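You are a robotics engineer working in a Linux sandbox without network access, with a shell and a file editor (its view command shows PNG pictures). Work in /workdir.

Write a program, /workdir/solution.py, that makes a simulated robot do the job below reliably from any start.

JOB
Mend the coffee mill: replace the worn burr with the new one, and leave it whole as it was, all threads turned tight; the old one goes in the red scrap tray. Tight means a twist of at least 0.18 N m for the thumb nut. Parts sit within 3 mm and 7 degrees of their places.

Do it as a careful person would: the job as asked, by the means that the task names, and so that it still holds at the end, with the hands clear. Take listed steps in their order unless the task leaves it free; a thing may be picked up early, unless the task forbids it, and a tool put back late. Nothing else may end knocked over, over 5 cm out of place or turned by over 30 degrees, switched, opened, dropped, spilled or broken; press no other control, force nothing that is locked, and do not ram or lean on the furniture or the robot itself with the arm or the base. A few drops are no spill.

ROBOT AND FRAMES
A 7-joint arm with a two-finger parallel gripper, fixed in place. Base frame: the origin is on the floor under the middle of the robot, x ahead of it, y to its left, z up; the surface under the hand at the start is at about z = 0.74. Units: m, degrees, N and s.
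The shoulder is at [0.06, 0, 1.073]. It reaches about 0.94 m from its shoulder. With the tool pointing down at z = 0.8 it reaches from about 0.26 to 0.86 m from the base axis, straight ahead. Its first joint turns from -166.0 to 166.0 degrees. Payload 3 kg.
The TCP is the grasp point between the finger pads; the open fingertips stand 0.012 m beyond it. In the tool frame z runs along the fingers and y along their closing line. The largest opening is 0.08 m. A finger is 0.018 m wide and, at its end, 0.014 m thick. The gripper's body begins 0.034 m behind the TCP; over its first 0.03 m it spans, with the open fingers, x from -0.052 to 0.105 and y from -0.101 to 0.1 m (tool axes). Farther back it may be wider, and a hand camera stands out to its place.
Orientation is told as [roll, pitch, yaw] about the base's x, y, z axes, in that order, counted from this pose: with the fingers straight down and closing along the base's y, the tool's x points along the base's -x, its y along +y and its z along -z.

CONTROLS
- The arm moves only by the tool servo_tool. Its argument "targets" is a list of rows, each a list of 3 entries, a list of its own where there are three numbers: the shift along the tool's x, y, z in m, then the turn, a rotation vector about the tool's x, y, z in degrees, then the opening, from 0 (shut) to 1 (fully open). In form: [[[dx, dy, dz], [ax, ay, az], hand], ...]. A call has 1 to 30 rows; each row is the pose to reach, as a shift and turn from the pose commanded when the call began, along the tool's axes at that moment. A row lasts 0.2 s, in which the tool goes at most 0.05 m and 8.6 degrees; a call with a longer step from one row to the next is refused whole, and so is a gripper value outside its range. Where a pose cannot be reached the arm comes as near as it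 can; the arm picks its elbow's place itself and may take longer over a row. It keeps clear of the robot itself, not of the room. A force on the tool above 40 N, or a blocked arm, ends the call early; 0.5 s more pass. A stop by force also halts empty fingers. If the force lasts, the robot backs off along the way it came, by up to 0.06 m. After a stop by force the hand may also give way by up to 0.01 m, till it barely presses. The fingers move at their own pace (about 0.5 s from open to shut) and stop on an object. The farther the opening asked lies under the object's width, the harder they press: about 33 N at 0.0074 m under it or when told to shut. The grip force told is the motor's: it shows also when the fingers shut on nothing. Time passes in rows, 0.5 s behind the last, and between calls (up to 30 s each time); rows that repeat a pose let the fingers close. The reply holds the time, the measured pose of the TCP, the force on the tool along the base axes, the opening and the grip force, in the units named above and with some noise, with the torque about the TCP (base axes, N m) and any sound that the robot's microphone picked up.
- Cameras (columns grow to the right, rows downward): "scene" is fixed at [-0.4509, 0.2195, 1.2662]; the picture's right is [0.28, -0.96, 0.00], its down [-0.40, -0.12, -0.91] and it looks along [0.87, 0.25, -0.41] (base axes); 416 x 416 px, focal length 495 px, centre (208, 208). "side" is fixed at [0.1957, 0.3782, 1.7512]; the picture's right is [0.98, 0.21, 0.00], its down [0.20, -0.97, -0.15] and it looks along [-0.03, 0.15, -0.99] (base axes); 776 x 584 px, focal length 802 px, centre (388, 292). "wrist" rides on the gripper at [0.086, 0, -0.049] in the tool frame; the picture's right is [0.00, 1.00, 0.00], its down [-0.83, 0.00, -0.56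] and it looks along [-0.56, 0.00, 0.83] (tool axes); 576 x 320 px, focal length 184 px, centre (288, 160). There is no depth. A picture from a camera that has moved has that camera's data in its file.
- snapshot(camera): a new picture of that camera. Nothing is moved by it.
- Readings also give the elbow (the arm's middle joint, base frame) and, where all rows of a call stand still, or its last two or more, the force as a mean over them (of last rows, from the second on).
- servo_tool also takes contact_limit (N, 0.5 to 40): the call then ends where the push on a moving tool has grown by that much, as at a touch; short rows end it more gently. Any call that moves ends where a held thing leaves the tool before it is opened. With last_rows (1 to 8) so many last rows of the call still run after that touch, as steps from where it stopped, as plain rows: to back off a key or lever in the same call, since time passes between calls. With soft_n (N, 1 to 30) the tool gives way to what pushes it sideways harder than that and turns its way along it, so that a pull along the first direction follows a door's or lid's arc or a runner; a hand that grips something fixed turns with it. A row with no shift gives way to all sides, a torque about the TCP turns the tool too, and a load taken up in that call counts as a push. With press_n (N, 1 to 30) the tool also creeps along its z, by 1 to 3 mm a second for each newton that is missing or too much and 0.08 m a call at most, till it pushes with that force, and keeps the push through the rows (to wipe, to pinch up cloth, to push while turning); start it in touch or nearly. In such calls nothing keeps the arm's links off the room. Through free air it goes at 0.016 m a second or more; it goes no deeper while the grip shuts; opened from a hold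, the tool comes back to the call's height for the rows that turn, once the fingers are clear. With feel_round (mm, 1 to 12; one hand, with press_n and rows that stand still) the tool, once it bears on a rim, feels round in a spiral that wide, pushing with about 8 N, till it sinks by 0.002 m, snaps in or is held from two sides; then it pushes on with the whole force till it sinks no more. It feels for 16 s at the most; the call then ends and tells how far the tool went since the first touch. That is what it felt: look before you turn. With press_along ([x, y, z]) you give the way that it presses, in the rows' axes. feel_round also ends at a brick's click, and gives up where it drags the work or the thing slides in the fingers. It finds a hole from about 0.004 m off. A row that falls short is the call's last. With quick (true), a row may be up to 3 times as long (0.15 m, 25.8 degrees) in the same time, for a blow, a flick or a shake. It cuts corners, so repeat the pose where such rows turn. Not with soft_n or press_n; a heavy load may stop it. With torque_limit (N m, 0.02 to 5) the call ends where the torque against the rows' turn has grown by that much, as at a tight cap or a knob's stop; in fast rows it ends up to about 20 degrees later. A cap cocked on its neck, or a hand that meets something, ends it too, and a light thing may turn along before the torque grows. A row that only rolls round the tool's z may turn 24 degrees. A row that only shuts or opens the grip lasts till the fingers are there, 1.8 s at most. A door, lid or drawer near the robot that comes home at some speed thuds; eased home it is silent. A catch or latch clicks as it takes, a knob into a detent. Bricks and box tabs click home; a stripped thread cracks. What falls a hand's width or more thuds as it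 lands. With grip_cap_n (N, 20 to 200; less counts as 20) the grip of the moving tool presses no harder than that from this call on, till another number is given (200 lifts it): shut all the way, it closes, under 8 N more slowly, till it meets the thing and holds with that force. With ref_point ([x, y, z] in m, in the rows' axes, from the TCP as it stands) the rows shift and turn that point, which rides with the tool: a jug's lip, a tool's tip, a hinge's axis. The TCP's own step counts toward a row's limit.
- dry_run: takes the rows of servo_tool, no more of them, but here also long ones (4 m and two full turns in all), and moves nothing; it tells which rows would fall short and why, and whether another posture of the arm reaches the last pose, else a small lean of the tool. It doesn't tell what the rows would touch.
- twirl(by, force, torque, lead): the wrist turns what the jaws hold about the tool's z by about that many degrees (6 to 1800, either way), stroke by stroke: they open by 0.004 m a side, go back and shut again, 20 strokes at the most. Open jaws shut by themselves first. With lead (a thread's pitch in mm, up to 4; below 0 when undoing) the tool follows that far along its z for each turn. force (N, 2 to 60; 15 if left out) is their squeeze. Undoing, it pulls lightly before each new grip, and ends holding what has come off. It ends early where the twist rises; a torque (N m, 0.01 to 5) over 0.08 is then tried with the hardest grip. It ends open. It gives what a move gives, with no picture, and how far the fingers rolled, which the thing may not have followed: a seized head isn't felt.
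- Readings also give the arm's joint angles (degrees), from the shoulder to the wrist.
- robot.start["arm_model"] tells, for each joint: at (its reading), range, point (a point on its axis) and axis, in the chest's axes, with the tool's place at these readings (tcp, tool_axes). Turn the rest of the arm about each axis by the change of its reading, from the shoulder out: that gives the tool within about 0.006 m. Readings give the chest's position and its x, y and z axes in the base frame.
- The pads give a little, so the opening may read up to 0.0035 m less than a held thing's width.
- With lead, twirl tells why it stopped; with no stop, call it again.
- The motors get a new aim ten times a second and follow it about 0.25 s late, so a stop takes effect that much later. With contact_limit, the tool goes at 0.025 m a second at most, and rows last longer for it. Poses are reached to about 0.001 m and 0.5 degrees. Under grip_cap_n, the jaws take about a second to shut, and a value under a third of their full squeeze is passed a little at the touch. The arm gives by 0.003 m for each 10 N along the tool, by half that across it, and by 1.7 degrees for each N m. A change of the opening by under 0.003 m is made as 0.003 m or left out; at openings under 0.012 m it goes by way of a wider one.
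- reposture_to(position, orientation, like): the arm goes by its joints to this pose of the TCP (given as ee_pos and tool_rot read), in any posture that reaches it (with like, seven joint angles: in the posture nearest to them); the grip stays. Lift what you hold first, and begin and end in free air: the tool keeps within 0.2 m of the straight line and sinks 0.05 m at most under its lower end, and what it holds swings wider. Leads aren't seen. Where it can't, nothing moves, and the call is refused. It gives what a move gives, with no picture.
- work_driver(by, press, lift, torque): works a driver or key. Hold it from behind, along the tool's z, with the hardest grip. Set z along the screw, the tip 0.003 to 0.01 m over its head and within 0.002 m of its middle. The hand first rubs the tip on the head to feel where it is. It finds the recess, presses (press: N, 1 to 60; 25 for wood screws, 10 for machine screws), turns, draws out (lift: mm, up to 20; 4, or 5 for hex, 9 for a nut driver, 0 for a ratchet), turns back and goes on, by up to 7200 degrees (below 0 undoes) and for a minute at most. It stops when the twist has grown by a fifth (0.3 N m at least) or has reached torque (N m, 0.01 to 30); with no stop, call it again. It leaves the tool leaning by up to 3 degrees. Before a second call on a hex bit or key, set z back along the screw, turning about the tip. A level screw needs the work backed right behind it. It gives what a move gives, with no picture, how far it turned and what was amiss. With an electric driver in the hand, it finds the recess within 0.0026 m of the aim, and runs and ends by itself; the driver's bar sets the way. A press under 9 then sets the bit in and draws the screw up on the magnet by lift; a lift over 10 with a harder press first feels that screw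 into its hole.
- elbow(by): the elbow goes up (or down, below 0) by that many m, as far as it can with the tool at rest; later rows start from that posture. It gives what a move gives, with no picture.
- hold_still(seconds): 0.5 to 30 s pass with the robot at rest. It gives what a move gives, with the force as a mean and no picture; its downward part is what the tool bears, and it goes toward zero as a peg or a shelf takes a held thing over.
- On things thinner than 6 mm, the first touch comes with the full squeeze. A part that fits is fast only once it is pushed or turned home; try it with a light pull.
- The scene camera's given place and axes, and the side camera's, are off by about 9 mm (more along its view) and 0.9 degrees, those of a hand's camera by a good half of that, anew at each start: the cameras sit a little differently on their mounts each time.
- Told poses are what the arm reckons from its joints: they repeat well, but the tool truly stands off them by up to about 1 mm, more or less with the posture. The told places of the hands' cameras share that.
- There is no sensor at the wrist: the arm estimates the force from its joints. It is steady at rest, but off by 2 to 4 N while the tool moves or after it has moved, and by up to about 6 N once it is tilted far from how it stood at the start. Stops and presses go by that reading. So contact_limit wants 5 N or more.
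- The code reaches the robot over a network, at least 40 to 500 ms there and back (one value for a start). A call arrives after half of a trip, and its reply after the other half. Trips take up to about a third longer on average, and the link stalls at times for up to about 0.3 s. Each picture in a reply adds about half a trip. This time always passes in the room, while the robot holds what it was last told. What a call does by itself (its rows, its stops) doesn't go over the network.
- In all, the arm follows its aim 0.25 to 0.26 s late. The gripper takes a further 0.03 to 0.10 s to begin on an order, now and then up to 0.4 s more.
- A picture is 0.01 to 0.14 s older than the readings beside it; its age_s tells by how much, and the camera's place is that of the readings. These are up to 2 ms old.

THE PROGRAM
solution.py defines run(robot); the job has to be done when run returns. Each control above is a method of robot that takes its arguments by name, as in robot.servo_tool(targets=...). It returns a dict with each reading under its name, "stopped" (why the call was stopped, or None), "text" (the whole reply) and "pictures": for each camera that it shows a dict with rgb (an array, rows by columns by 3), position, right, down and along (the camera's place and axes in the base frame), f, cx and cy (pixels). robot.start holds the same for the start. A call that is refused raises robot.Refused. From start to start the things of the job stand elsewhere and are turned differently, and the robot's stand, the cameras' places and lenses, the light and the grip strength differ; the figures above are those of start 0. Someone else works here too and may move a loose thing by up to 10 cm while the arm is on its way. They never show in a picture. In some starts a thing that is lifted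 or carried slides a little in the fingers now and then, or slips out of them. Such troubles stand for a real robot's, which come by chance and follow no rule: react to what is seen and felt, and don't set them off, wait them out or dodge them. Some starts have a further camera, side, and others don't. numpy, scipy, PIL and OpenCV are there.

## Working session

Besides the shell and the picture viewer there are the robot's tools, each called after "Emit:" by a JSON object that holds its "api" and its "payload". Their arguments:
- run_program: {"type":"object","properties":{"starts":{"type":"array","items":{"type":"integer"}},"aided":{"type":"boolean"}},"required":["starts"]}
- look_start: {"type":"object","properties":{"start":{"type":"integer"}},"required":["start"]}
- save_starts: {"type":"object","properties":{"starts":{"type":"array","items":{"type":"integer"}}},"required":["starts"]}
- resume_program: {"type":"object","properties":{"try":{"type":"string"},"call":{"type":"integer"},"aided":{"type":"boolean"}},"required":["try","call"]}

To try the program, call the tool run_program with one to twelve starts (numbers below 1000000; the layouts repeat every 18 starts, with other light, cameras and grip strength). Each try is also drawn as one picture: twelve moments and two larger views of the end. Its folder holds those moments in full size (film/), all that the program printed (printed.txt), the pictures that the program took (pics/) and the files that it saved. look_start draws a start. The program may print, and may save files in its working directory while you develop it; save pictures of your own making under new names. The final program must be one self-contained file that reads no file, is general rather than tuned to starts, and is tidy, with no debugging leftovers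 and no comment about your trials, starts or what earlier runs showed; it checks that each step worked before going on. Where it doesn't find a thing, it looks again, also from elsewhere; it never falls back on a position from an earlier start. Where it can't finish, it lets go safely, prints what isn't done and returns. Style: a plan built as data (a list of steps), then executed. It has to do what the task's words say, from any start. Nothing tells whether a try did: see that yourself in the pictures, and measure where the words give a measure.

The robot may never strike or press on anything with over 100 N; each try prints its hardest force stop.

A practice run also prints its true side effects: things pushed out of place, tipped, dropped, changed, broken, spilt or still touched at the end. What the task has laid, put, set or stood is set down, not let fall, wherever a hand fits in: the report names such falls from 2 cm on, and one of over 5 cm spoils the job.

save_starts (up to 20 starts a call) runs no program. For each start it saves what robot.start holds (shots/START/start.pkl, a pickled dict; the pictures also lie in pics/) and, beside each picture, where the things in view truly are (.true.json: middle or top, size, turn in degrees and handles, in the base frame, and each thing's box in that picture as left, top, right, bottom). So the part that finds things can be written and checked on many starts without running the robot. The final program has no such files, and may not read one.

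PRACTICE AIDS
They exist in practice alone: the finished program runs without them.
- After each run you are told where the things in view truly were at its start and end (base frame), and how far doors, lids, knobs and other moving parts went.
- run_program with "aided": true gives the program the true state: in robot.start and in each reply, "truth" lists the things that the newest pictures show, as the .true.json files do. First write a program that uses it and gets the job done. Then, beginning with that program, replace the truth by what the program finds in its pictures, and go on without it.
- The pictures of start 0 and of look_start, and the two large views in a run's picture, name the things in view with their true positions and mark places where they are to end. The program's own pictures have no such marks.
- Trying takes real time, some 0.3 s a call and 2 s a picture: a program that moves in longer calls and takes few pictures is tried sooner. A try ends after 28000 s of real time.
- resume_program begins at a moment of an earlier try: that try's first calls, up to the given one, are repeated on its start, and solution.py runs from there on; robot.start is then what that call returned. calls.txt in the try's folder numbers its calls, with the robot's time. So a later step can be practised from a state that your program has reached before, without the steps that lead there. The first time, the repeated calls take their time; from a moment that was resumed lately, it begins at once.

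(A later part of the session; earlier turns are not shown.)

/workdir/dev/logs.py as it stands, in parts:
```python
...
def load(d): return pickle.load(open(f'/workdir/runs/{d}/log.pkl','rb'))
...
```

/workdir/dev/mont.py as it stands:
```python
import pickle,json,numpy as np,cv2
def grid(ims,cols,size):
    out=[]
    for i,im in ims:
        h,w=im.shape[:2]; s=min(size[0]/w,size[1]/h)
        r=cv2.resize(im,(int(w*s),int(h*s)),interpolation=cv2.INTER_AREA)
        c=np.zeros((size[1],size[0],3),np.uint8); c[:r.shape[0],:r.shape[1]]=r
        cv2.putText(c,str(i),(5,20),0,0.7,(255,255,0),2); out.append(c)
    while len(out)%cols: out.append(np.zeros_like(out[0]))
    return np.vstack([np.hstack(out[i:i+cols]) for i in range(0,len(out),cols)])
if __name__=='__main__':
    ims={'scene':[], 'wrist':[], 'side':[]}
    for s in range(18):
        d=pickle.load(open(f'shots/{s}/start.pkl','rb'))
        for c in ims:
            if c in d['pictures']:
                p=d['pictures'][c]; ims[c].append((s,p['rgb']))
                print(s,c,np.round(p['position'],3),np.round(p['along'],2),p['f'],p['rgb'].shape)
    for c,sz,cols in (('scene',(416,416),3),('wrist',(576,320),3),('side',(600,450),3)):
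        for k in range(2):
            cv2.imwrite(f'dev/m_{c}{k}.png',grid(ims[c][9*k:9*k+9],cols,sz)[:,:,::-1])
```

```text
  on spindle thumb nut 6.3 

# run_down 460.7 8.0 7.3 6.7 6.0 5.4 3.9 3.3 2.7 1.8 1.2 0.8 -0.1 -0.1 0.0 
# tighten 624.5 -0.1 33466633366633346643346643346
# check_mill 669.2   on spindle thumb nut -0.6 
  on spindle crank -0.7 -1.0

# check_scrap worn burr 671.4   spot scrap tray [(0.82, 0), (0.28, 0), (0.22, 0)] (0.4106 -0.5198 0.7400 t0 y132) 
  spot worn burr [(0.82, 0), (0.38, 0), (0.07, 0)] (0.4094 -0.5186 0.7440 t0 y-0) 
The mill has its new burr, and the worn one is in the scrap tray.

# withdraw 677.5 real 1630 s, cpu 140 s

start 58: the program ran to its end; ended at 708 s after 307 calls; force stops 0; side effects: none; picture: runs/016_start58/film.png
truly, at the start (base frame, m): new burr middle [0.215, 0.482, 0.762], turned -161.0 degrees; mill crank middle [0.416, 0.504, 0.882], turned 15.0 degrees; thumb nut middle [0.382, 0.495, 0.89], turned -45.0 degrees; worn burr middle [0.382, 0.495, 0.844], turned -45.0 degrees; scrap top [0.389, 0.358, 0.744], turned 46.0 degrees
truly, at the end (base frame, m): new burr middle [0.382, 0.495, 0.844], turned -58.0 degrees; mill crank middle [0.415, 0.503, 0.882], turned 14.0 degrees; thumb nut middle [0.382, 0.495, 0.89], turned -126.0 degrees; worn burr middle [0.376, 0.34, 0.766], turned -102.0 degrees; scrap top [0.389, 0.358, 0.744], turned 46.0 degrees; red scrap tray middle [0.389, 0.358, 0.75], turned 46.0 degrees
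94 0.7399 t0 y0) 

# take thumb nut 48.1 0.1 0.8 1.4 2.4 3.0 3.5 4.3 5.1 5.6 6.5 7.1 
# park thumb nut 211.1   carry stance 0.000 sw0 lean-0 [0.317 0.663 0.754]
  hold moved [1.2 0.1 0.8] [-0.   2.8  0. ]
  short -0.3 (goal tilt 0)

# park crank 233.3   plan_grasp stance 0.011 sw0 lean-0 [0.382 0.495 0.881]
  on spindle crank -1.1 0.4
  carry stance 0.003 sw0 lean-0 [0.21  0.611 0.755]
  hold moved [-0.1 -0.  -1.9] [0.  3.7 0.3]
  short 0.0 (goal tilt 0)

# scrap worn burr 270.3   plan_grasp stance 0.020 sw0 lean-0 [0.382 0.495 0.865]
  on spindle worn burr -0.2 
The worn burr slipped out of the fingers.
  SLIP worn burr at 0.000 from mill, z 0.202 clock 291.8 TRUE c[0.382, 0.495, 0.844] t0 y-46.0
  examine worn burr [(0.56, 0), (0.24, 0), (0.2, 98)] ('(0.3816 0.4948 0.8216 t0 y0)', array([0.3816, 0.4948, 0.8441])) TRUE c[0.382, 0.495, 0.844] t0 y-46.0
  plan_grasp stance 0.020 sw0 lean-0 [0.382 0.495 0.865]
  on spindle worn burr -0.5 
  carry stance 0.003 sw0 lean-0 [0.377 0.34  0.787]
  spot scrap tray [(0.48, 0), (0.19, 0), (0.18, 0)] (0.3953 0.3660 0.7399 t0 y47) 
  short -0.6 (goal tilt 0)

# put_on new burr 363.6   plan_grasp stance 0.000 sw0 lean-0 [0.214 0.479 0.783]
  spot new burr [(0.73, 0), (0.2, 0), (0.2, 0)] (0.2148 0.4820 0.7399 t0 y0) 
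  carry stance 0.020 sw0 lean-0 [0.381 0.495 0.865]
  short 0.1 (goal tilt 0)
  on spindle new burr 1.2 

# put_on crank 398.6   plan_grasp stance 0.009 sw0 lean-10 [0.21  0.611 0.756]
  spot crank [(0.88, 0), (0.43, 0), (0.38, 0)] (0.2093 0.6115 0.7399 t0 y44) 
  hold moved [-0.3 -0.1 -0.5] [0.1 0.1 0.3]
  short 0.5 (goal tilt 0)
  felt z0.1429  it sank and bears again, or is held from 
  on spindle crank 0.9 0.0

# put_on thumb nut 469.9   plan_grasp stance 0.000 sw0 lean-0 [0.318 0.663 0.754]
  spot thumb nut [(0.85, 0), (0.12, 0), (0.03, 0)] (0.3175 0.6651 0.7399 t0 y0) 
  carry stance 0.000 sw0 lean0 [0.382 0.495 0.904]
  short 0.8 (goal tilt 0)
  felt z0.1643  it sank and bears again, or is held from 
  on spindle thumb nut 6.9 

# run_down 514.2 8.3 7.9 7.2 6.1 5.8 5.1 4.3 3.7 2.9 2.1 1.6 1.0 1.0 
# tighten 667.9 0.8 22247742227
# check_mill 692.5   on spindle thumb nut -0.7 
  on spindle crank -0.5 -0.5

# check_scrap worn burr 696.2   spot scrap tray [(0.52, 0), (0.48, 0), (0.23, 0)] (0.3793 0.3475 0.7399 t0 y46) 
  spot worn burr [(0.75, 0), (0.29, 0), (0.05, 0)] (0.3762 0.3385 0.7439 t0 y0) 
The mill has its new burr, and the worn one is in the scrap tray.

# withdraw 702.5 real 1683 s, cpu 155 s

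start 59: the program ran to its end; ended at 594 s after 293 calls; force stops 0; side effects: none; picture: runs/016_start59/film.png
truly, at the start (base frame, m): new burr middle [0.828, -0.391, 0.762], turned 147.0 degrees; mill crank middle [0.681, -0.451, 0.882], turned -75.0 degrees; thumb nut middle [0.672, -0.417, 0.89], turned -135.0 degrees; worn burr middle [0.672, -0.417, 0.844], turned -135.0 degrees; scrap top [0.512, -0.435, 0.744], turned -50.0 degrees
truly, at the end (base frame, m): new burr middle [0.671, -0.417, 0.844], turned 131.0 degrees; mill crank middle [0.68, -0.451, 0.882], turned -76.0 degrees; thumb nut middle [0.672, -0.417, 0.89], turned -78.0 degrees; worn burr middle [0.511, -0.437, 0.766], turned 86.0 degrees; scrap top [0.512, -0.435, 0.744], turned -51.0 degrees; red scrap tray middle [0.512, -0.435, 0.75], turned -51.0 degrees

# survey 0.0   spot mill [(0.63, 0), (0.33, 0), (0.29, 0)] (0.6755 -0.4196 0.7400 t0 y44) 
  spot leaflet stand [(0.82, 0), (0.47, 0), (0.45, 0)] (0.8842 -0.6072 0.7405 t0 y-45) 
  spot scrap tray [(0.72, 0), (0.53, 0), (0.29, 0)] (0.5111 -0.4362 0.7405 t0 y131) 
  spot new burr [(0.48, 0), (0.32, 0), (0.25, 0)] (0.8295 -0.3927 0.7405 t0 y0) 

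# take thumb nut 43.8 -0.3 0.3 1.1 1.7 2.5 3.2 4.0 4.6 5.5 6.2 6.6 
# park thumb nut 189.8   carry stance 0.000 sw0 lean0 [ 0.736 -0.249  0.756]
  short -0.4 (goal tilt 0)

# park crank 208.1   plan_grasp stance 0.011 sw0 lean-0 [ 0.672 -0.418  0.882]
  on spindle crank -1.5 0.3
  carry stance 0.021 sw0 lean0 [ 0.62  -0.258  0.755]
  hold moved [-0.1 -0.1 -1.4] [0.1 3.1 0.1]
  short -0.5 (goal tilt 0)

# scrap worn burr 246.7   plan_grasp stance 0.020 sw0 lean-0 [ 0.672 -0.418  0.866]
  on spindle worn burr 0.4 
  carry stance 0.000 sw0 lean-0 [ 0.511 -0.436  0.788]
  spot scrap tray [(0.54, 0), (0.22, 0), (0.22, 0)] (0.5129 -0.4364 0.7405 t0 y129) 
  short 0.1 (goal tilt 0)

# put_on new burr 283.2   plan_grasp stance 0.043 sw-30 lean-28 [ 0.829 -0.393  0.787]
  spot new burr [(0.64, 0), (0.23, 0), (0.21, 0)] (0.8284 -0.3910 0.7405 t0 y0) 
  carry stance 0.016 sw0 lean-28 [ 0.672 -0.418  0.868]
  short 0.2 (goal tilt 0)
  on spindle new burr 1.1 

# put_on crank 347.0   plan_grasp stance 0.009 sw0 lean-10 [ 0.62  -0.258  0.756]
  spot crank [(0.87, 0), (0.47, 0), (0.38, 0)] (0.6196 -0.2576 0.7405 t0 y-30) 
  short -0.1 (goal tilt 0)
  on spindle crank -0.8 0.5

# put_on thumb nut 393.0   plan_grasp stance 0.000 sw0 lean-0 [ 0.736 -0.25   0.755]
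  spot thumb nut [(0.79, 0), (0.21, 0), (0.13, 0)] (0.7367 -0.2504 0.7405 t0 y0) 
  carry stance 0.000 sw0 lean0 [ 0.672 -0.418  0.905]
  short 0.6 (goal tilt 0)
  felt z0.1647  it sank and bears again, or is held from 
  on spindle thumb nut 7.0 

# run_down 425.1 8.5 7.7 7.1 6.4 5.7 4.4 3.8 3.1 2.8 1.9 1.4 0.7 0.7 
# tighten 559.6 0.8 9731157751157
# check_mill 582.0   on spindle thumb nut -0.4 
  on spindle crank -1.1 -0.2

# check_scrap worn burr 584.1   spot scrap tray [(0.9, 0), (0.29, 0), (0.17, 0)] (0.5121 -0.4384 0.7405 t0 y129) 
  spot worn burr [(0.76, 0), (0.31, 0), (-0.01, 0)] (0.5107 -0.4369 0.7445 t0 y-0) 
The mill has its new burr, and the worn one is in the scrap tray.

# withdraw 589.2 real 1471 s, cpu 150 s

start 60: the program ran to its end; ended at 575 s after 292 calls; force stops 0; side effects: none; picture: runs/016_start60/film.png
truly, at the start (base frame, m): new burr middle [0.225, 0.574, 0.762], turned 106.0 degrees; mill crank middle [0.415, 0.575, 0.882], turned 15.0 degrees; thumb nut middle [0.382, 0.566, 0.89], turned -45.0 degrees; worn burr middle [0.382, 0.566, 0.844], turned -45.0 degrees; scrap top [0.4, 0.427, 0.744], turned 54.0 degrees; red scrap tray middle [0.4, 0.427, 0.75], turned 54.0 degrees
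truly, at the end (base frame, m): new burr middle [0.382, 0.566, 0.844], turned 121.0 degrees; mill crank middle [0.415, 0.575, 0.882], turned 15.0 degrees; thumb nut middle [0.382, 0.566, 0.89], turned -77.0 degrees; worn burr middle [0.388, 0.409, 0.766], turned 40.0 degrees; scrap top [0.4, 0.427, 0.744], turned 54.0 degrees; red scrap tray middle [0.4, 0.427, 0.75], turned 54.0 degrees

# survey 0.0   spot mill [(0.65, 0), (0.38, 0), (0.32, 0)] (0.3845 0.5627 0.7400 t0 y46) 
  spot leaflet stand [(0.8, 0), (0.48, 0), (0.41, 0)] (0.5684 0.7803 0.7397 t0 y46) 
  spot scrap tray [(0.8, 0), (0.31, 0), (0.21, 0)] (0.3999 0.4270 0.7397 t0 y55) 
  spot new burr [(0.63, 0), (0.2, 0), (0.19, 0)] (0.2249 0.5726 0.7397 t0 y0) 

# take thumb nut 41.3 -0.0 0.6 1.3 2.1 2.6 3.6 4.0 5.0 5.5 6.3 7.1 
# park thumb nut 190.1   carry stance 0.004 sw0 lean-0 [0.55  0.514 0.754]
  hold moved [ 0.3 -0.1  0.6] [-0.  -0.1  0. ]
  short 0.3 (goal tilt 0)

# park crank 211.1   plan_grasp stance 0.011 sw0 lean-0 [0.382 0.566 0.881]
  on spindle crank -1.4 -0.2
  carry stance 0.005 sw0 lean-0 [0.23  0.71  0.754]
  hold moved [-0. -0. -2.] [-0.   3.6  0.1]
  short 0.2 (goal tilt 0)

# scrap worn burr 246.9   plan_grasp stance 0.020 sw0 lean-0 [0.382 0.566 0.865]
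  on spindle worn burr -1.1 
  carry stance 0.003 sw0 lean0 [0.387 0.409 0.787]
  hold moved [-0.   0.1 -0.6] [-0.1  0.3  0. ]
  spot scrap tray [(0.66, 0), (0.19, 0), (0.15, 0)] (0.4026 0.4261 0.7397 t0 y52) 
  short -0.3 (goal tilt 0)

# put_on new burr 280.6   plan_grasp stance 0.000 sw0 lean-0 [0.225 0.573 0.783]
  spot new burr [(0.57, 0), (0.21, 0), (0.16, 0)] (0.2259 0.5742 0.7397 t0 y0) 
  carry stance 0.020 sw0 lean-0 [0.382 0.566 0.865]
  short 0.1 (goal tilt 0)
  on spindle new burr -1.5 

# put_on crank 315.4   plan_grasp stance 0.009 sw0 lean10 [0.23  0.71  0.755]
  spot crank [(0.83, 0), (0.37, 0), (0.29, 0)] (0.2300 0.7094 0.7397 t0 y30) 
  short 0.1 (goal tilt 0)
  on spindle crank 1.3 -0.2

# put_on thumb nut 377.8   plan_grasp stance 0.000 sw0 lean-0 [0.55  0.514 0.754]
  spot thumb nut [(0.82, 0), (0.22, 0), (0.15, 0)] (0.5511 0.5137 0.7397 t0 y-0) 
  carry stance 0.000 sw0 lean0 [0.382 0.566 0.904]
  short 0.3 (goal tilt 0)
  on spindle thumb nut 6.5 

# run_down 403.1 8.1 7.3 6.5 5.8 5.1 4.4 3.8 3.0 2.3 1.6 0.9 0.4 0.6 
# tighten 539.5 0.5 77522257742247
# check_mill 562.8   on spindle thumb nut -0.1 
  on spindle crank -0.7 0.5

# check_scrap worn burr 565.6   spot scrap tray [(0.72, 0), (0.19, 0), (0.18, 0)] (0.4023 0.4282 0.7397 t0 y55) 
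  spot worn burr [(0.79, 0), (0.29, 0), (0.07, 0)] (0.3882 0.4084 0.7437 t0 y-0) 
The mill has its new burr, and the worn one is in the scrap tray.

# withdraw 570.4 real 1414 s, cpu 130 s

start 61: the program ran to its end; ended at 570 s after 289 calls; force stops 0; side effects: none; picture: runs/016_start61/film.png
truly, at the start (base frame, m): new burr middle [0.201, 0.712, 0.762], turned 84.0 degrees; mill crank middle [0.15, 0.562, 0.882], turned -30.0 degrees; thumb nut middle [0.12, 0.58, 0.89], turned -90.0 degrees; worn burr middle [0.12, 0.58, 0.844], turned -90.0 degrees; scrap top [0.063, 0.442, 0.744], turned -36.0 degrees; red scrap tray middle [0.063, 0.442, 0.75], turned -36.0 degrees
truly, at the end (base frame, m): new burr middle [0.121, 0.58, 0.844], turned -22.0 degrees; mill crank middle [0.15, 0.563, 0.882], turned -30.0 degrees; thumb nut middle [0.12, 0.58, 0.89], turned 130.0 degrees; worn burr middle [0.065, 0.44, 0.766], turned -171.0 degrees; scrap top [0.063, 0.442, 0.744], turned -36.0 degrees; red scrap tray middle [0.063, 0.442, 0.75], turned -36.0 degrees; fermenting jar leaflet middle [0.406, 0.6, 0.873], turned 90.0 degrees

# survey 0.0   spot mill [(0.51, 0), (0.25, 0), (0.21, 0)] (0.1229 0.5757 0.7400 t0 y-0) 
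  spot leaflet stand [(0.69, 0), (0.53, 0), (0.5, 0)] (0.4063 0.5973 0.7396 t0 y-0) 
  spot scrap tray [(0.85, 0), (0.56, 0), (0.44, 0)] (0.0650 0.4388 0.7396 t0 y144) 
  spot new burr [(0.42, 0), (0.28, 0), (0.17, 0)] (0.2025 0.7112 0.7396 t0 y0) 

# take thumb nut 43.7 -0.7 0.2 0.7 1.5 2.1 2.8 3.6 4.1 4.9 5.6 6.6 
# park thumb nut 189.9   carry stance 0.003 sw0 lean-0 [0.033 0.727 0.754]
  hold moved [ 0.7 -0.1  1.2] [0.  0.1 0. ]
  short -1.2 (goal tilt 0)

# park crank 210.9   plan_grasp stance 0.011 sw0 lean-0 [0.121 0.579 0.881]
  on spindle crank -0.9 0.2
  carry stance 0.014 sw0 lean-0 [0.217 0.408 0.754]
  hold moved [-1.8  0.2 -1.3] [-0.  -4.4  0.1]
  short -0.0 (goal tilt 0)

# scrap worn burr 248.7   plan_grasp stance 0.020 sw0 lean-0 [0.121 0.579 0.865]
  on spindle worn burr -0.6 
  carry stance 0.000 sw0 lean0 [0.065 0.439 0.786]
  spot scrap tray [(0.76, 0), (0.3, 0), (0.3, 0)] (0.0664 0.4412 0.7396 t0 y144) 
  short -0.6 (goal tilt 0)

# put_on new burr 284.0   plan_grasp stance 0.000 sw0 lean-0 [0.202 0.711 0.783]
  spot new burr [(0.79, 0), (0.23, 0), (0.16, 0)] (0.2019 0.7117 0.7396 t0 y0) 
  carry stance 0.020 sw0 lean0 [0.121 0.579 0.865]
  short -0.1 (goal tilt 0)
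  on spindle new burr -0.1 

# put_on crank 323.8   plan_grasp stance 0.012 sw0 lean-0 [0.217 0.407 0.754]
  spot crank [(0.71, 0), (0.23, 0), (0.21, 0)] (0.2182 0.4067 0.7396 t0 y61) 
  short 0.1 (goal tilt 0)
  on spindle crank -0.5 1.3

# put_on thumb nut 364.0   plan_grasp stance 0.000 sw0 lean-0 [0.033 0.727 0.754]
  spot thumb nut [(0.86, 0), (0.05, 0), (0.02, 0)] (0.0341 0.7266 0.7396 t0 y0) 
  carry stance 0.000 sw0 lean-0 [0.121 0.579 0.904]
  short 0.4 (goal tilt 0)
  on spindle thumb nut 6.3 

# run_down 390.5 7.3 6.6 5.9 5.2 4.4 3.9 3.1 2.2 1.9 1.0 0.1 -0.3 0.1 
# tighten 535.1 -0.3 6311136663136
# check_mill 557.8   on spindle thumb nut -0.2 
  on spindle crank -0.9 -0.5

# check_scrap worn burr 560.6   spot scrap tray [(0.78, 0), (0.39, 0), (0.32, 0)] (0.0631 0.4438 0.7396 t0 y142) 
  spot worn burr [(0.52, 0)] (0.0666 0.4393 0.7436 t0 y-0) 
The mill has its new burr, and the worn one is in the scrap tray.

# withdraw 565.7 real 1309 s, cpu 99 s

start 62: the program ran to its end; ended at 982 s after 608 calls; force stops 0; side effects: none; picture: runs/016_start62/film.png
truly, at the start (base frame, m): new burr middle [0.369, 0.341, 0.762], turned -178.0 degrees; mill crank middle [0.451, 0.469, 0.882], turned 15.0 degrees; thumb nut middle [0.417, 0.46, 0.89], turned -45.0 degrees; worn burr middle [0.417, 0.46, 0.844], turned -45.0 degrees; scrap top [0.494, 0.303, 0.744], turned 35.0 degrees
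truly, at the end (base frame, m): new burr middle [0.417, 0.46, 0.844], turned -90.0 degrees; mill crank middle [0.44, 0.433, 0.881], turned -49.0 degrees; thumb nut middle [0.417, 0.459, 0.891], turned 47.0 degrees; worn burr middle [0.493, 0.305, 0.766], turned -7.0 degrees; scrap top [0.494, 0.303, 0.744], turned 35.0 degrees; red scrap tray middle [0.494, 0.303, 0.75], turned 35.0 degrees; fermenting jar leaflet middle [0.605, 0.676, 0.873], turned 135.0 degrees
 y35) 
  short -0.4 (goal tilt 0)

# put_on new burr 289.8   plan_grasp stance 0.012 sw0 lean-20 [0.369 0.342 0.785]
  spot new burr [(0.51, 0), (0.19, 0), (0.15, 0)] (0.3697 0.3425 0.7401 t0 y0) 
  carry stance 0.017 sw0 lean-20 [0.418 0.46  0.867]
  hold moved [ 2.3 -0.4  4.8] [ 0.2 -0.4 -0.1]
  short -0.2 (goal tilt 0)
  on spindle new burr 0.3 

# put_on crank 323.8   plan_grasp stance 0.009 sw0 lean10 [0.25  0.524 0.756]
  spot crank [(0.81, 0), (0.32, 0), (0.28, 0)] (0.2637 0.5574 0.7401 t0 y68) 
  reach_for False 
  plan_grasp stance 0.014 sw0 lean-0 [0.264 0.557 0.755]
  spot crank [(0.79, 0), (0.42, 0), (0.35, 0)] (0.2669 0.5928 0.7401 t0 y74) 
  reach_for False 
  plan_grasp stance 0.009 sw0 lean-10 [0.267 0.593 0.756]
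  spot crank [(0.85, 0), (0.35, 0), (0.32, 0)] (0.2668 0.5928 0.7401 t0 y74) 
  hold moved [ 2.4  0.2 -0.4] [-0.1  8.7 -0.4]
  short 25.4 (goal tilt 0)
  felt z0.1431  it sank and bears again, or is held from 
  on spindle crank 0.5 0.2

# put_on thumb nut 409.0   plan_grasp stance 0.000 sw0 lean-0 [0.354 0.628 0.755]
  spot thumb nut [(0.87, 0), (0.02, 0), (0.02, 0)] (0.3537 0.6275 0.7401 t0 y0) 
  carry stance 0.000 sw0 lean0 [0.418 0.46  0.905]
The thumb nut slipped out of the fingers.
  SLIP thumb nut at 0.123 from mill, z 0.175 clock 428.4 TRUE c[0.373, 0.592, 0.749] t177 y176.0
  lying thumb nut [(0.79, 0), (0.71, 180), (0.32, 90)] (0.3738 0.5917 0.7401 t0 y0)
  examine thumb nut [(0.73, 0), (0.68, 180), (0.43, 90)] ('(0.3741 0.5904 0.7401 t0 y-0)', array([0.3741, 0.5904, 0.7476])) TRUE c[0.373, 0.591, 0.747] t180 y175.0
  plan_grasp stance 0.015 sw-30 lean-10 [0.374 0.59  0.756]
  spot thumb nut [(0.79, 0), (0.06, 0), (0.01, 0)] (0.3727 0.5932 0.7401 t0 y0) 
  carry stance 0.000 sw0 lean-10 [0.418 0.46  0.905]
  hold moved [-0.3  0.   1. ] [-0.  -3.1  0. ]
  short 2.4 (goal tilt 0)
  felt z0.1597  it sank and bears again, or is held from 
  on spindle thumb nut -2.0 

# run_down 506.4 -3.3 -2.8 -2.9 
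# tighten 541.5 -2.9 8888888888888888888888888888888888888888-3.1 2222222222222222222222222222222222222222-3.0 8888888888888888888888888888888888888888-3.1 8888888888888888888888888888888888888555-2.8 2222222222222222222222222222222222222222-2.7 8888888888888888888888888888888888888888-2.6 5555555555555555555555555555555555555555-2.8 2222222222222222222222222222222222222222Stopped, as the thumb nut does not get tight. Not done: tighten the thumb nut; check the mill; check the scrap tray.

# withdraw 978.1 real 2502 s, cpu 139 s
```

View /workdir/runs/016_start55/film.png

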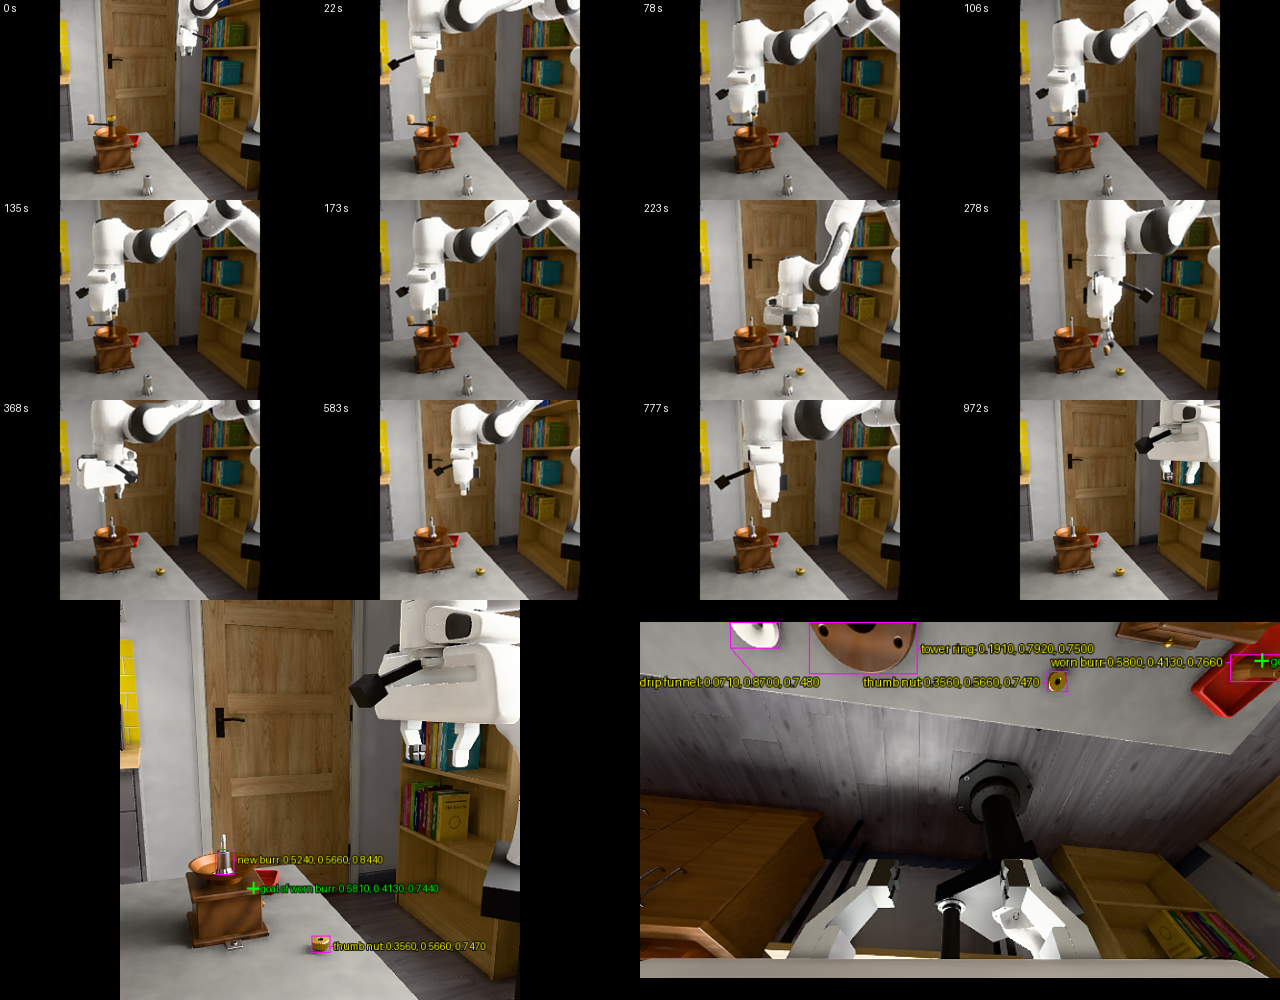

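```bash
cd /workdir; grep -H "SLIP" runs/016_*/printed.txt | cut -c1-170; cat src/d_vision.py
```

```text
runs/016_start42/printed.txt:  SLIP thumb nut at 0.096 from mill, z 0.174 clock 190.8 TRUE c[0.322, 0.638, 0.748] t0 y-80.0
runs/016_start42/printed.txt:  SLIP crank at 0.118 from mill, z 0.208 clock 449.0 TRUE c[0.484, 0.465, 0.753] t82 y148.0
runs/016_start49/printed.txt:  SLIP new burr at 0.014 from mill, z 0.218 clock 325.3 TRUE c[0.403, 0.603, 0.855] t33 y146.0
runs/016_start54/printed.txt:  SLIP crank at 0.201 from mill, z 0.162 clock 344.5 TRUE c[0.205, 0.326, 0.752] t90 y172.0
runs/016_start55/printed.txt:  SLIP crank at 0.175 from mill, z 0.154 clock 321.4 TRUE c[0.411, 0.33, 0.57] t66 y-105.0
runs/016_start56/printed.txt:  SLIP crank at 0.061 from mill, z 0.179 clock 236.1 TRUE c[0.338, 0.518, 0.821] t106 y-41.0
runs/016_start58/printed.txt:  SLIP worn burr at 0.000 from mill, z 0.202 clock 291.8 TRUE c[0.382, 0.495, 0.844] t0 y-46.0
runs/016_start62/printed.txt:  SLIP thumb nut at 0.123 from mill, z 0.175 clock 428.4 TRUE c[0.373, 0.592, 0.749] t177 y176.0


# ------------------------------------------------------------------------------ seeing

class View:
    """A picture and the place of its camera."""

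    def __init__(self, picture, mount=np.eye(4), tool=None, opening=FULL_OPENING):
        self.told = pose(picture["position"])
        self.told[:3, :3] = np.transpose([picture["right"], picture["down"], picture["along"]])
        self.frame = self.told @ mount
        self.focal, self.centre = picture["f"], np.array([picture["cx"], picture["cy"]]) - 0.5
        self.rgb = cv2.GaussianBlur(np.asarray(picture["rgb"], np.float32) / 255, (0, 0), 0.6)
        self.colour = np.log(self.rgb + 0.04) @ np.float32([[1, 0, 0], [-1, 1, 1], [0, -1, 0]])
        self.glare = np.float32([0.15, 0, 0]) * (self.rgb[..., :1] > 0.97)      # red that may be cut off at white
        self.tints = {}
        self.tone = np.log(self.rgb + 0.12)
        self.tone += 0.8 * (self.tone - self.tone.mean(2, keepdims=True))
        self.usable = np.ones(self.rgb.shape[:2], np.float32)
        if tool is not None:
            for box in finger_boxes(opening):
                corners = self.project(apply(tool, box_corners(*box)))
                cv2.fillConvexPoly(self.usable, cv2.convexHull(corners.round().astype(np.int32)), 0)
        dx, dy = (cv2.Scharr(self.tone, -1, *order, scale=1 / 32) for order in ((1, 0), (0, 1)))
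        self.energy = (dx * dx + dy * dy).mean(2)
        doubled = np.dstack([(dx * dx - dy * dy).mean(2), 2 * (dx * dy).mean(2)])
        self.grain = doubled * (self.usable / (self.energy + 0.03 ** 2))[..., None]

    @property
    def eye(self):
        return self.frame[:3, 3]

    def project(self, points, frame=None):
        frame = self.frame if frame is None else frame
        x, y, z = frame[:3, :3].T @ points.reshape(-1, 3).T - (frame[:3, 3] @ frame[:3, :3])[:, None]
        scale = self.focal / np.maximum(z, 1e-3)
        return np.c_[self.centre[0] + scale * x, self.centre[1] + scale * y].reshape(*points.shape[:-1], 2)

    def normals(self, points, tangents):
        along = self.project(points + 1e-4 * tangents) - self.project(points)
        along /= np.linalg.norm(along, axis=-1, keepdims=True) + 1e-12
        return along[..., ::-1] * (1, -1)

    def pixel_size(self, point):
        return np.linalg.norm(point - self.eye) / self.focal

    @staticmethod
    def sample(image, pixels):
        count = pixels.size // 2
        table = np.zeros((count // 500 + 1, 500, 2), np.float32)
        table.reshape(-1, 2)[:count] = pixels.reshape(-1, 2)
        values = cv2.remap(image, table.clip(-9, 9999), None, cv2.INTER_LINEAR).reshape(-1, *image.shape[2:])
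        return values[:count].reshape(pixels.shape[:-1] + image.shape[2:])

    def sees(self, points, hidden_by=()):
        """Which points lie in the picture, clear of the fingers and of these (shape, pose) pairs."""
        seen = self.sample(self.usable, self.project(points)) > 0.99
        for shape, frame in hidden_by:
            back = inverse(frame)
            seen[seen] = ~shape.hides(apply(back, points[seen]), apply(back, self.eye))
        return seen

    def outline(self, shape, frame, spacing=None):
        """The edges of a shape at this pose, as points and tangents in the base frame."""
        points, tangents = shape.outline(apply(inverse(frame), self.eye), spacing)
        return apply(frame, points), tangents @ frame[:3, :3].T

    def edges(self, points, tangents, reach):
        """For each point of an outline: the best edge across it, its normal and its weight."""
        pixels, normals = self.project(points), self.normals(points, tangents)
        steps = np.arange(-reach - 1, reach + 1.25, 0.5)
        line = pixels[:, None] + steps[:, None] * normals[:, None]
        sideways = normals[:, None, ::-1] * (1, -1)
        profile = sum(self.sample(self.tone, line + side * sideways) for side in (-0.8, 0, 0.8)) / 3
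        slope = np.linalg.norm(profile[:, 2:] - profile[:, :-2], axis=2) / np.sqrt(3)
        before, here, after = slope[:, :-2], slope[:, 1:-1], slope[:, 2:]
        steps = steps[2:-2]
        merit = np.sqrt(here) * np.exp(-(steps / reach) ** 2) * (here >= before) * (here > after)
        best = np.arange(len(points)), merit.argmax(1)
        bend = np.maximum(2 * here[best] - before[best] - after[best], 1e-6)
        offset = steps[best[1]] + np.clip(0.25 * (after[best] - before[best]) / bend, -0.25, 0.25)
        found = pixels + offset[:, None] * normals
        weight = here[best] ** 2 / (here[best] ** 2 + 0.05 ** 2) * (merit[best] > 0)
        return found, normals, weight * (self.sample(self.usable, line[:, [0, -1]]).min(1) > 0.99)

    def agreement(self, points, normals, grain):
        """How well the picture's edges run along an outline, point by point (1 at best)."""
        (nx, ny), field = normals.T, self.sample(grain, self.project(points))
        return field[..., 0] * (nx * nx - ny * ny) + field[..., 1] * 2 * nx * ny

    def tint(self, thing, frame, shifts=np.zeros((1, 3))):
        """How much of the thing's colour shows where it would lie, for each shift of the pose (1 at best)."""
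        if thing.colour not in self.tints:
            low, high = thing.colour
            miss = np.maximum(box_distance(self.colour, low - self.glare, high), 0)
            self.tints[thing.colour] = np.float32(np.exp(-(miss / 0.1) ** 2)) * self.usable
        pixels = self.project(apply(frame, thing.patch) + shifts[:, None])
        shown = np.maximum(self.sample(self.usable, pixels).mean(1), 0.6)
        return self.sample(self.tints[thing.colour], pixels).mean(1) / shown

    def likeness(self, thing, frame, hidden_by=()):
        """How much the picture looks like the thing at this pose (1 at best)."""
        points, tangents = self.outline(thing.shape, frame)
        seen = self.sees(points, hidden_by)
        agreement = self.agreement(points[seen], self.normals(points[seen], tangents[seen]), self.grain)
        return agreement.sum() / max(seen.sum(), 0.6 * len(seen), 1) * min(1, 0.2 + self.tint(thing, frame)[0])


def search(views, thing, spots, turns, blur=1.0, count=1):
    """The poses, of all these spots and turns, at which the views look most like the thing."""
    scores = np.zeros((len(turns), len(spots)))
    tiles = np.unique(np.round((spots - spots.mean(0)) / (0.06 * blur)), axis=0, return_inverse=True)[1].ravel()
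    for view in views:
        grain = cv2.GaussianBlur(view.grain, (0, 0), blur)
        for score, turn in zip(scores, turns):
            tint = view.tint(thing, turn, spots)
            for tile in np.unique(tiles[tint > 0.4]):
                here = (tiles == tile) & (tint > 0.4)
                middle = spots[here].mean(0)
                spacing = 3 * blur * view.pixel_size(middle)
                points, tangents = view.outline(thing.shape, pose(middle) @ turn, spacing)
                moved = points + (spots[here] - middle)[:, None]
                agreement = view.agreement(moved, view.normals(points, tangents), grain).sum(1) / max(len(points), 1)
                score[here] += agreement * np.minimum(1, 0.2 + tint[here])
    best = []
    while len(best) < count and scores.max() > 0:
        turn, spot = np.unravel_index(scores.argmax(), scores.shape)
        best.append(pose(spots[spot]) @ turns[turn])
        scores[:, np.linalg.norm(spots - spots[spot], axis=1) < 0.012 * blur] = 0
    return best


def robust_step(residual, weight, spread, values, tolerance):
    """One Gauss-Newton step on pixel residuals, with a prior that holds the values near zero."""
    here = residual(values)
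    jacobian = np.transpose([(residual(values + 1e-3 * unit) - here) / 1e-3 for unit in np.diag(spread)])
    step = np.zeros(len(values))
    for _ in range(4):
        trust = weight / (1 + ((here + jacobian @ step) / tolerance) ** 2) ** 2
        normal = jacobian.T * trust @ jacobian + np.eye(len(values))
        step = -np.linalg.solve(normal, jacobian.T * trust @ here + values / spread)
    return values + step * spread


def fit(views, shape, frame, spread, axes=None, mount_spread=None, reaches=(3, 2, 2, 1.5), hidden_by=()):
    """Refines a shape's pose, which may shift and turn by about its spread, in these axes or the base's.

    With a mount_spread the place of the camera is refined as well, alike in all the views.
    """
    axes = pose(frame[:3, 3]) if axes is None else axes
    spread = np.maximum(np.r_[spread, mount_spread or ()], 1e-6)
    values, cameras = np.zeros(len(spread)), [view.frame for view in views]

    def poses(trial):
        change = pose(trial[6:9], trial[9:]) if mount_spread else np.eye(4)
        return axes @ pose(trial[:3], trial[3:6]) @ inverse(axes) @ frame, [camera @ change for camera in cameras]

    def residual(trial):
        moved, placed = poses(trial)
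        return np.concatenate([np.sum((view.project(apply(moved, points), camera) - found) * normals, 1)
                               for view, camera, (points, found, normals, _) in zip(views, placed, matches)])

    for reach in reaches:
        now, matches = poses(values)[0], []
        for view in views:
            points, tangents = view.outline(shape, now)
            seen = view.sees(points, hidden_by)
            matches.append((apply(inverse(now), points[seen]), *view.edges(points[seen], tangents[seen], reach)))
        values = robust_step(residual, np.concatenate([match[-1] for match in matches]), spread, values, reach / 2)
        for view, camera in zip(views, poses(values)[1]):
            view.frame = camera
    return poses(values)[0]


def calibrate(views, mill):
    """Corrects the hand camera's place in views from all round the whole mill; gives the mill's pose."""
    spots = mill[:3, 3] + grid(*[np.arange(-0.025, 0.026, 0.0025)] * 2, np.arange(-0.015, 0.016, 0.003))
    turn = pose(turn=turn_of(mill))
    seen = [(view, frame[:3, 3] - mill[:3, 3]) for view in views for frame in search([view], WHOLE_MILL, spots, [turn], 1.5)]
    if len(seen) < 3:
        raise Failed("the mill does not show from all sides")
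    effects = np.vstack([np.c_[np.eye(3)[:, :2], -view.frame[:3, :3]] for view, _ in seen])
    shifts, weight = np.concatenate([shift for _, shift in seen]), np.ones(3 * len(seen))
    for _ in range(5):
        values = np.linalg.lstsq(effects * weight[:, None], shifts * weight, rcond=None)[0]
        weight = 1 / (1 + ((effects @ values - shifts) / 0.004) ** 2)
    for view in views:
        view.frame = view.frame @ pose(values[2:])
    return fit(views, WHOLE_MILL.shape, pose((*values[:2], 0)) @ mill, (0.005, 0.005, 0, 0, 0, 5),
               mount_spread=[0.005] * 3 + [0.5] * 3, reaches=(3, 2, 2, 1.5, 1.5, 1.5))


def disc(centre, radius, step):
    """Level spots round a centre."""
    ticks = np.arange(-radius, radius + step / 2, step)
    spots = grid(ticks, ticks, [0])
    return centre + spots[np.linalg.norm(spots, axis=1) <= radius]


def ball(centre, radius, step):
    spots = grid(*[np.arange(-radius, radius + step / 2, step)] * 3)
    return centre + spots[np.linalg.norm(spots, axis=1) <= radius]


def likeness(views, thing, frame, hidden_by=()):
    """How much the better half of the views look like the thing at this pose."""
    values = sorted(view.likeness(thing, frame, hidden_by) for view in views)
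    return np.mean(values[len(values) // 2:])


def best_first(sightings):
    return sorted(sightings, key=lambda sighting: -sighting[0])


def sightings(views, thing, spots, turns, spread, blur, hidden_by):
    """Pairs of likeness and pose for a thing at one of these spots and turns, the best first."""
    reaches = (3 * blur, 3 * blur, 2 * blur, 2, 1.5)
    poses = [fit(views, thing.shape, frame, spread, reaches=reaches, hidden_by=hidden_by)
             for frame in search(views, thing, spots, turns, blur, count=5)]
    return best_first((likeness(views, thing, frame, hidden_by), frame) for frame in poses)


def resting_sightings(views, thing, spots, blur=1.0, hidden_by=(), tumble=None):
    """Sightings of a thing that stands on one of the spots, or lies there with this tumble."""
    rest = np.eye(4) if tumble is None else thing.resting(pose(turn=tumble))
    symmetry = thing.symmetry or 360 * (abs(rest[2, 2]) < 0.99)
    turns = [upright((0, 0, 0), yaw) @ rest for yaw in range(0, symmetry or 1, 5 if thing.symmetry > 180 else 10)]
    return sightings(views, thing, spots, turns, (0.005 * blur, 0.005 * blur, 0, 0, 0, 8), blur, hidden_by)


def spindle_sightings(views, part, seat, hidden_by):
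    """Sightings of a part that is on the spindle, at its seat or higher up."""
    spots = seat[:3, 3] + np.outer(np.arange(-0.003, SPINDLE_TOP - part.seat + 0.003, 0.0005), UP)
    turns = [upright((0, 0, 0), yaw) for yaw in range(0, part.symmetry or 1, 3)]
    spread = (0.0003, 0.0003, 0.002, *[3 * bool(part.symmetry)] * 3)
    return sightings(views, by_outline(part), spots, turns, spread, 1, hidden_by)


def free_sightings(views, part, spots, hidden_by):
    """Sightings of a part that lies any way up, with the middle of its round body at one of the spots."""
    body, spread = HUB if part is CRANK else part, [0.003] * 3 + [10] * 3
    middle = pose(-body.patch.mean(0))
    turns = [upright((0, 0, 0), toward) @ pose(turn=(0, tilt, 0)) @ middle for tilt in range(0, 181, 15)
             for toward in np.arange(0, 360, 15 / max(np.sin(np.radians(tilt)), 0.01))]
    spots = spots[np.sort([view.tint(body, middle, spots) for view in views], 0)[len(views) // 2] > 0.5]
    found = sightings(views, body, spots, turns, spread, 1.5, hidden_by) if len(spots) else []
    if body is part:
        return found
    spins = [pose(turn=(flip, 0, 0)) @ upright((0, 0, 0), spin) @ middle for flip in (0, 180) for spin in range(0, 360, 4)]
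    hubs = [frame @ inverse(middle) for _, frame in found[:3]]
    return best_first(sighting for hub in hubs for sighting in sightings(
        views, part, hub[None, :3, 3], [pose(turn=turn_of(hub)) @ spin for spin in spins], spread, 2.5, hidden_by))


def leaning_sightings(views, part, frame, hidden_by):
    """Sightings of a part that leans on something, near to a pose that lies level."""
    middle = apply(frame, part.patch.mean(0))
    turns = [pose(turn=turn) @ pose(-middle) @ frame for turn in ball(np.zeros(3), 48, 12)]
    return sightings(views, part, ball(middle, 0.012, 0.002), turns, [0.003] * 3 + [10] * 3, 2, hidden_by)


def bare_table(views, centre, hidden_by):
    """Spots of the plain table top round a centre, and for each how far it is bare all round."""
    step, count = 0.004, 201
    ticks = (np.arange(count) - count // 2) * step
    spots = centre + grid(ticks, ticks, [0])
    sightings, plain = np.zeros((2, len(spots)))
    for view in views:
        seen = view.sees(spots, hidden_by)
        sightings += seen
        plain += seen & (view.sample(cv2.dilate(view.energy, np.ones((3, 3))), view.project(spots)) < 0.035 ** 2)
    plain = np.uint8((plain >= 2) & (plain > 0.4 * sightings))
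    room = cv2.distanceTransform(np.pad(plain.reshape(count, count), 1), cv2.DIST_L2, 5)[1:-1, 1:-1] * step
    labels = cv2.connectedComponents(np.uint8(room > 0.012))[1].ravel()
    near = (np.linalg.norm(spots - centre, axis=1) < 0.12) & (labels > 0)
    joined = np.isin(labels, labels[near])
    return spots[joined], room.ravel()[joined]
```

```bash
cd /workdir; cat > dev/t42.py <<'E'
from logs import *
import os
NM={'crank':'mill crank'}
for d in sorted(glob.glob('/workdir/runs/01[1-6]_*')):
    run=os.path.basename(d)
    txt=open(d+'/printed.txt').read()
    if 'SLIP' not in txt: continue
    log=load(run)
    import re
    for m in re.finditer(r'SLIP (.*?) at .* clock ([\d.]+)',txt):
        name=NM.get(m[1],m[1]); ck=float(m[2])
        idx=[i for i,(n,k,r) in enumerate(log) if r.get('clock')==ck and 'ee_pos' in r][0]
        n,k,r=log[idx]; prev=[x[2] for x in log[:idx] if 'ee_pos' in x[2]][-1]
        rest=None
        for x in log[idx+3:idx+12]:
            for t in x[2].get('truth',[]) or []:
                if t['name']==name and rest is None: rest=t
        goal=k.get('position')
        print(run,name,n,k['stack'][1:4],'from',np.round(prev['ee_pos'],3),'at',np.round(r['ee_pos'],3),'goal',None if goal is None else np.round(goal,3),'dt %.1f'%(ck-prev['clock']),'rest',rest and rest['centre'],rest and '%.3f'%np.linalg.norm(np.subtract(rest['centre'],r['ee_pos'])[:2]),(r['stopped'] or '')[:50])
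E
cd dev; python t42.py
```

```text
013_start18 mill crank reposture_to ['go', 'carry', 'put_on'] from [0.147 0.399 0.795] at [0.147 0.402 0.88 ] goal [0.147 0.399 0.902] dt 2.1 rest [0.13, 0.467, 0.757] 0.067 the held thing left the tool; the commanded pose i
013_start20 new burr reposture_to ['go', 'carry', 'put_on'] from [0.542 0.479 0.931] at [0.538 0.481 0.932] goal [0.383 0.495 0.96 ] dt 1.5 rest [0.531, 0.393, 0.753] 0.088 the held thing left the tool; the commanded pose i
013_start20 mill crank reposture_to ['go', 'carry', 'put_on'] from [0.307 0.657 0.902] at [0.37  0.545 0.928] goal [0.383 0.495 0.932] dt 1.9 rest [0.392, 0.597, 0.753] 0.056 the held thing left the tool; the commanded pose i
013_start24 new burr reposture_to ['go', 'carry', 'put_on'] from [0.224 0.573 0.823] at [0.225 0.575 0.914] goal [0.224 0.573 0.93 ] dt 2.0 rest [0.222, 0.575, 0.762] 0.003 the held thing left the tool; the commanded pose i
014_start40 new burr reposture_to ['go', 'carry', 'put_on'] from [0.215 0.482 0.822] at [0.217 0.486 0.907] goal [0.215 0.482 0.93 ] dt 2.5 rest [-0.409, -0.007, 0.013] 0.797 the held thing left the tool; the commanded pose i
014_start41 mill crank servo_tool ['line', 'take_up', 'pick_up'] from [ 0.672 -0.416  0.88 ] at [ 0.672 -0.417  0.93 ] goal None dt 2.3 rest [0.662, -0.409, 0.85] 0.013 stopped in row 8: the held thing left the tool; th
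015_start42 mill crank servo_tool ['line', 'take_up', 'pick_up'] from [0.382 0.566 0.881] at [0.382 0.566 0.929] goal None dt 2.0 rest [0.595, 0.522, 0.751] 0.218 stopped in row 8: the held thing left the tool; th
015_start45 new burr reposture_to ['go', 'carry', 'put_on'] from [0.399 0.641 0.823] at [0.4   0.641 0.933] goal [0.399 0.641 0.931] dt 2.6 rest [0.375, 0.62, 0.762] 0.033 the held thing left the tool; the commanded pose i
016_start42 thumb nut reposture_to ['go', 'carry', 'set_down'] from [0.382 0.565 0.929] at [0.324 0.642 0.914] goal [0.258 0.702 0.929] dt 12.7 rest [0.322, 0.638, 0.747] 0.005 the held thing left the tool; the commanded pose i
016_start42 mill crank reposture_to ['go', 'carry', 'put_on'] from [0.552 0.522 0.948] at [0.498 0.542 0.948] goal [0.382 0.566 0.948] dt 2.1 rest [0.483, 0.464, 0.751] 0.079 the held thing left the tool; the commanded pose i
016_start49 new burr reposture_to ['go', 'carry', 'put_on'] from [0.25  0.573 0.929] at [0.404 0.6   0.957] goal [0.417 0.601 0.959] dt 3.4 rest [0.403, 0.603, 0.855] 0.003 the held thing left the tool; the commanded pose i
016_start54 mill crank reposture_to ['go', 'carry', 'set_down'] from [0.213 0.607 0.93 ] at [0.155 0.416 0.902] goal [0.153 0.408 0.9  ] dt 6.1 rest [0.205, 0.326, 0.752] 0.103 the held thing left the tool; the commanded pose i
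016_start55 mill crank reposture_to ['go', 'carry', 'put_on'] from [0.473 0.396 0.796] at [0.474 0.396 0.894] goal [0.473 0.396 0.902] dt 1.7 rest [0.398, 0.232, 0.01] 0.181 the held thing left the tool; the commanded pose i
016_start56 mill crank reposture_to ['go', 'carry', 'set_down'] from [0.381 0.495 0.929] at [0.326 0.524 0.919] goal [0.213 0.559 0.899] dt 8.3 rest [0.336, 0.519, 0.82] 0.011 the held thing left the tool; the commanded pose i
016_start58 worn burr servo_tool ['line', 'take_up', 'pick_up'] from [0.382 0.495 0.865] at [0.382 0.495 0.942] goal None dt 3.9 rest [0.382, 0.495, 0.844] 0.000 stopped in row 10: the held thing left the tool; t
016_start62 thumb nut reposture_to ['go', 'carry', 'put_on'] from [0.354 0.628 0.902] at [0.384 0.578 0.916] goal [0.418 0.46  0.932] dt 1.6 rest [0.373, 0.591, 0.747] 0.016 the held thing left the tool; the commanded pose i
```

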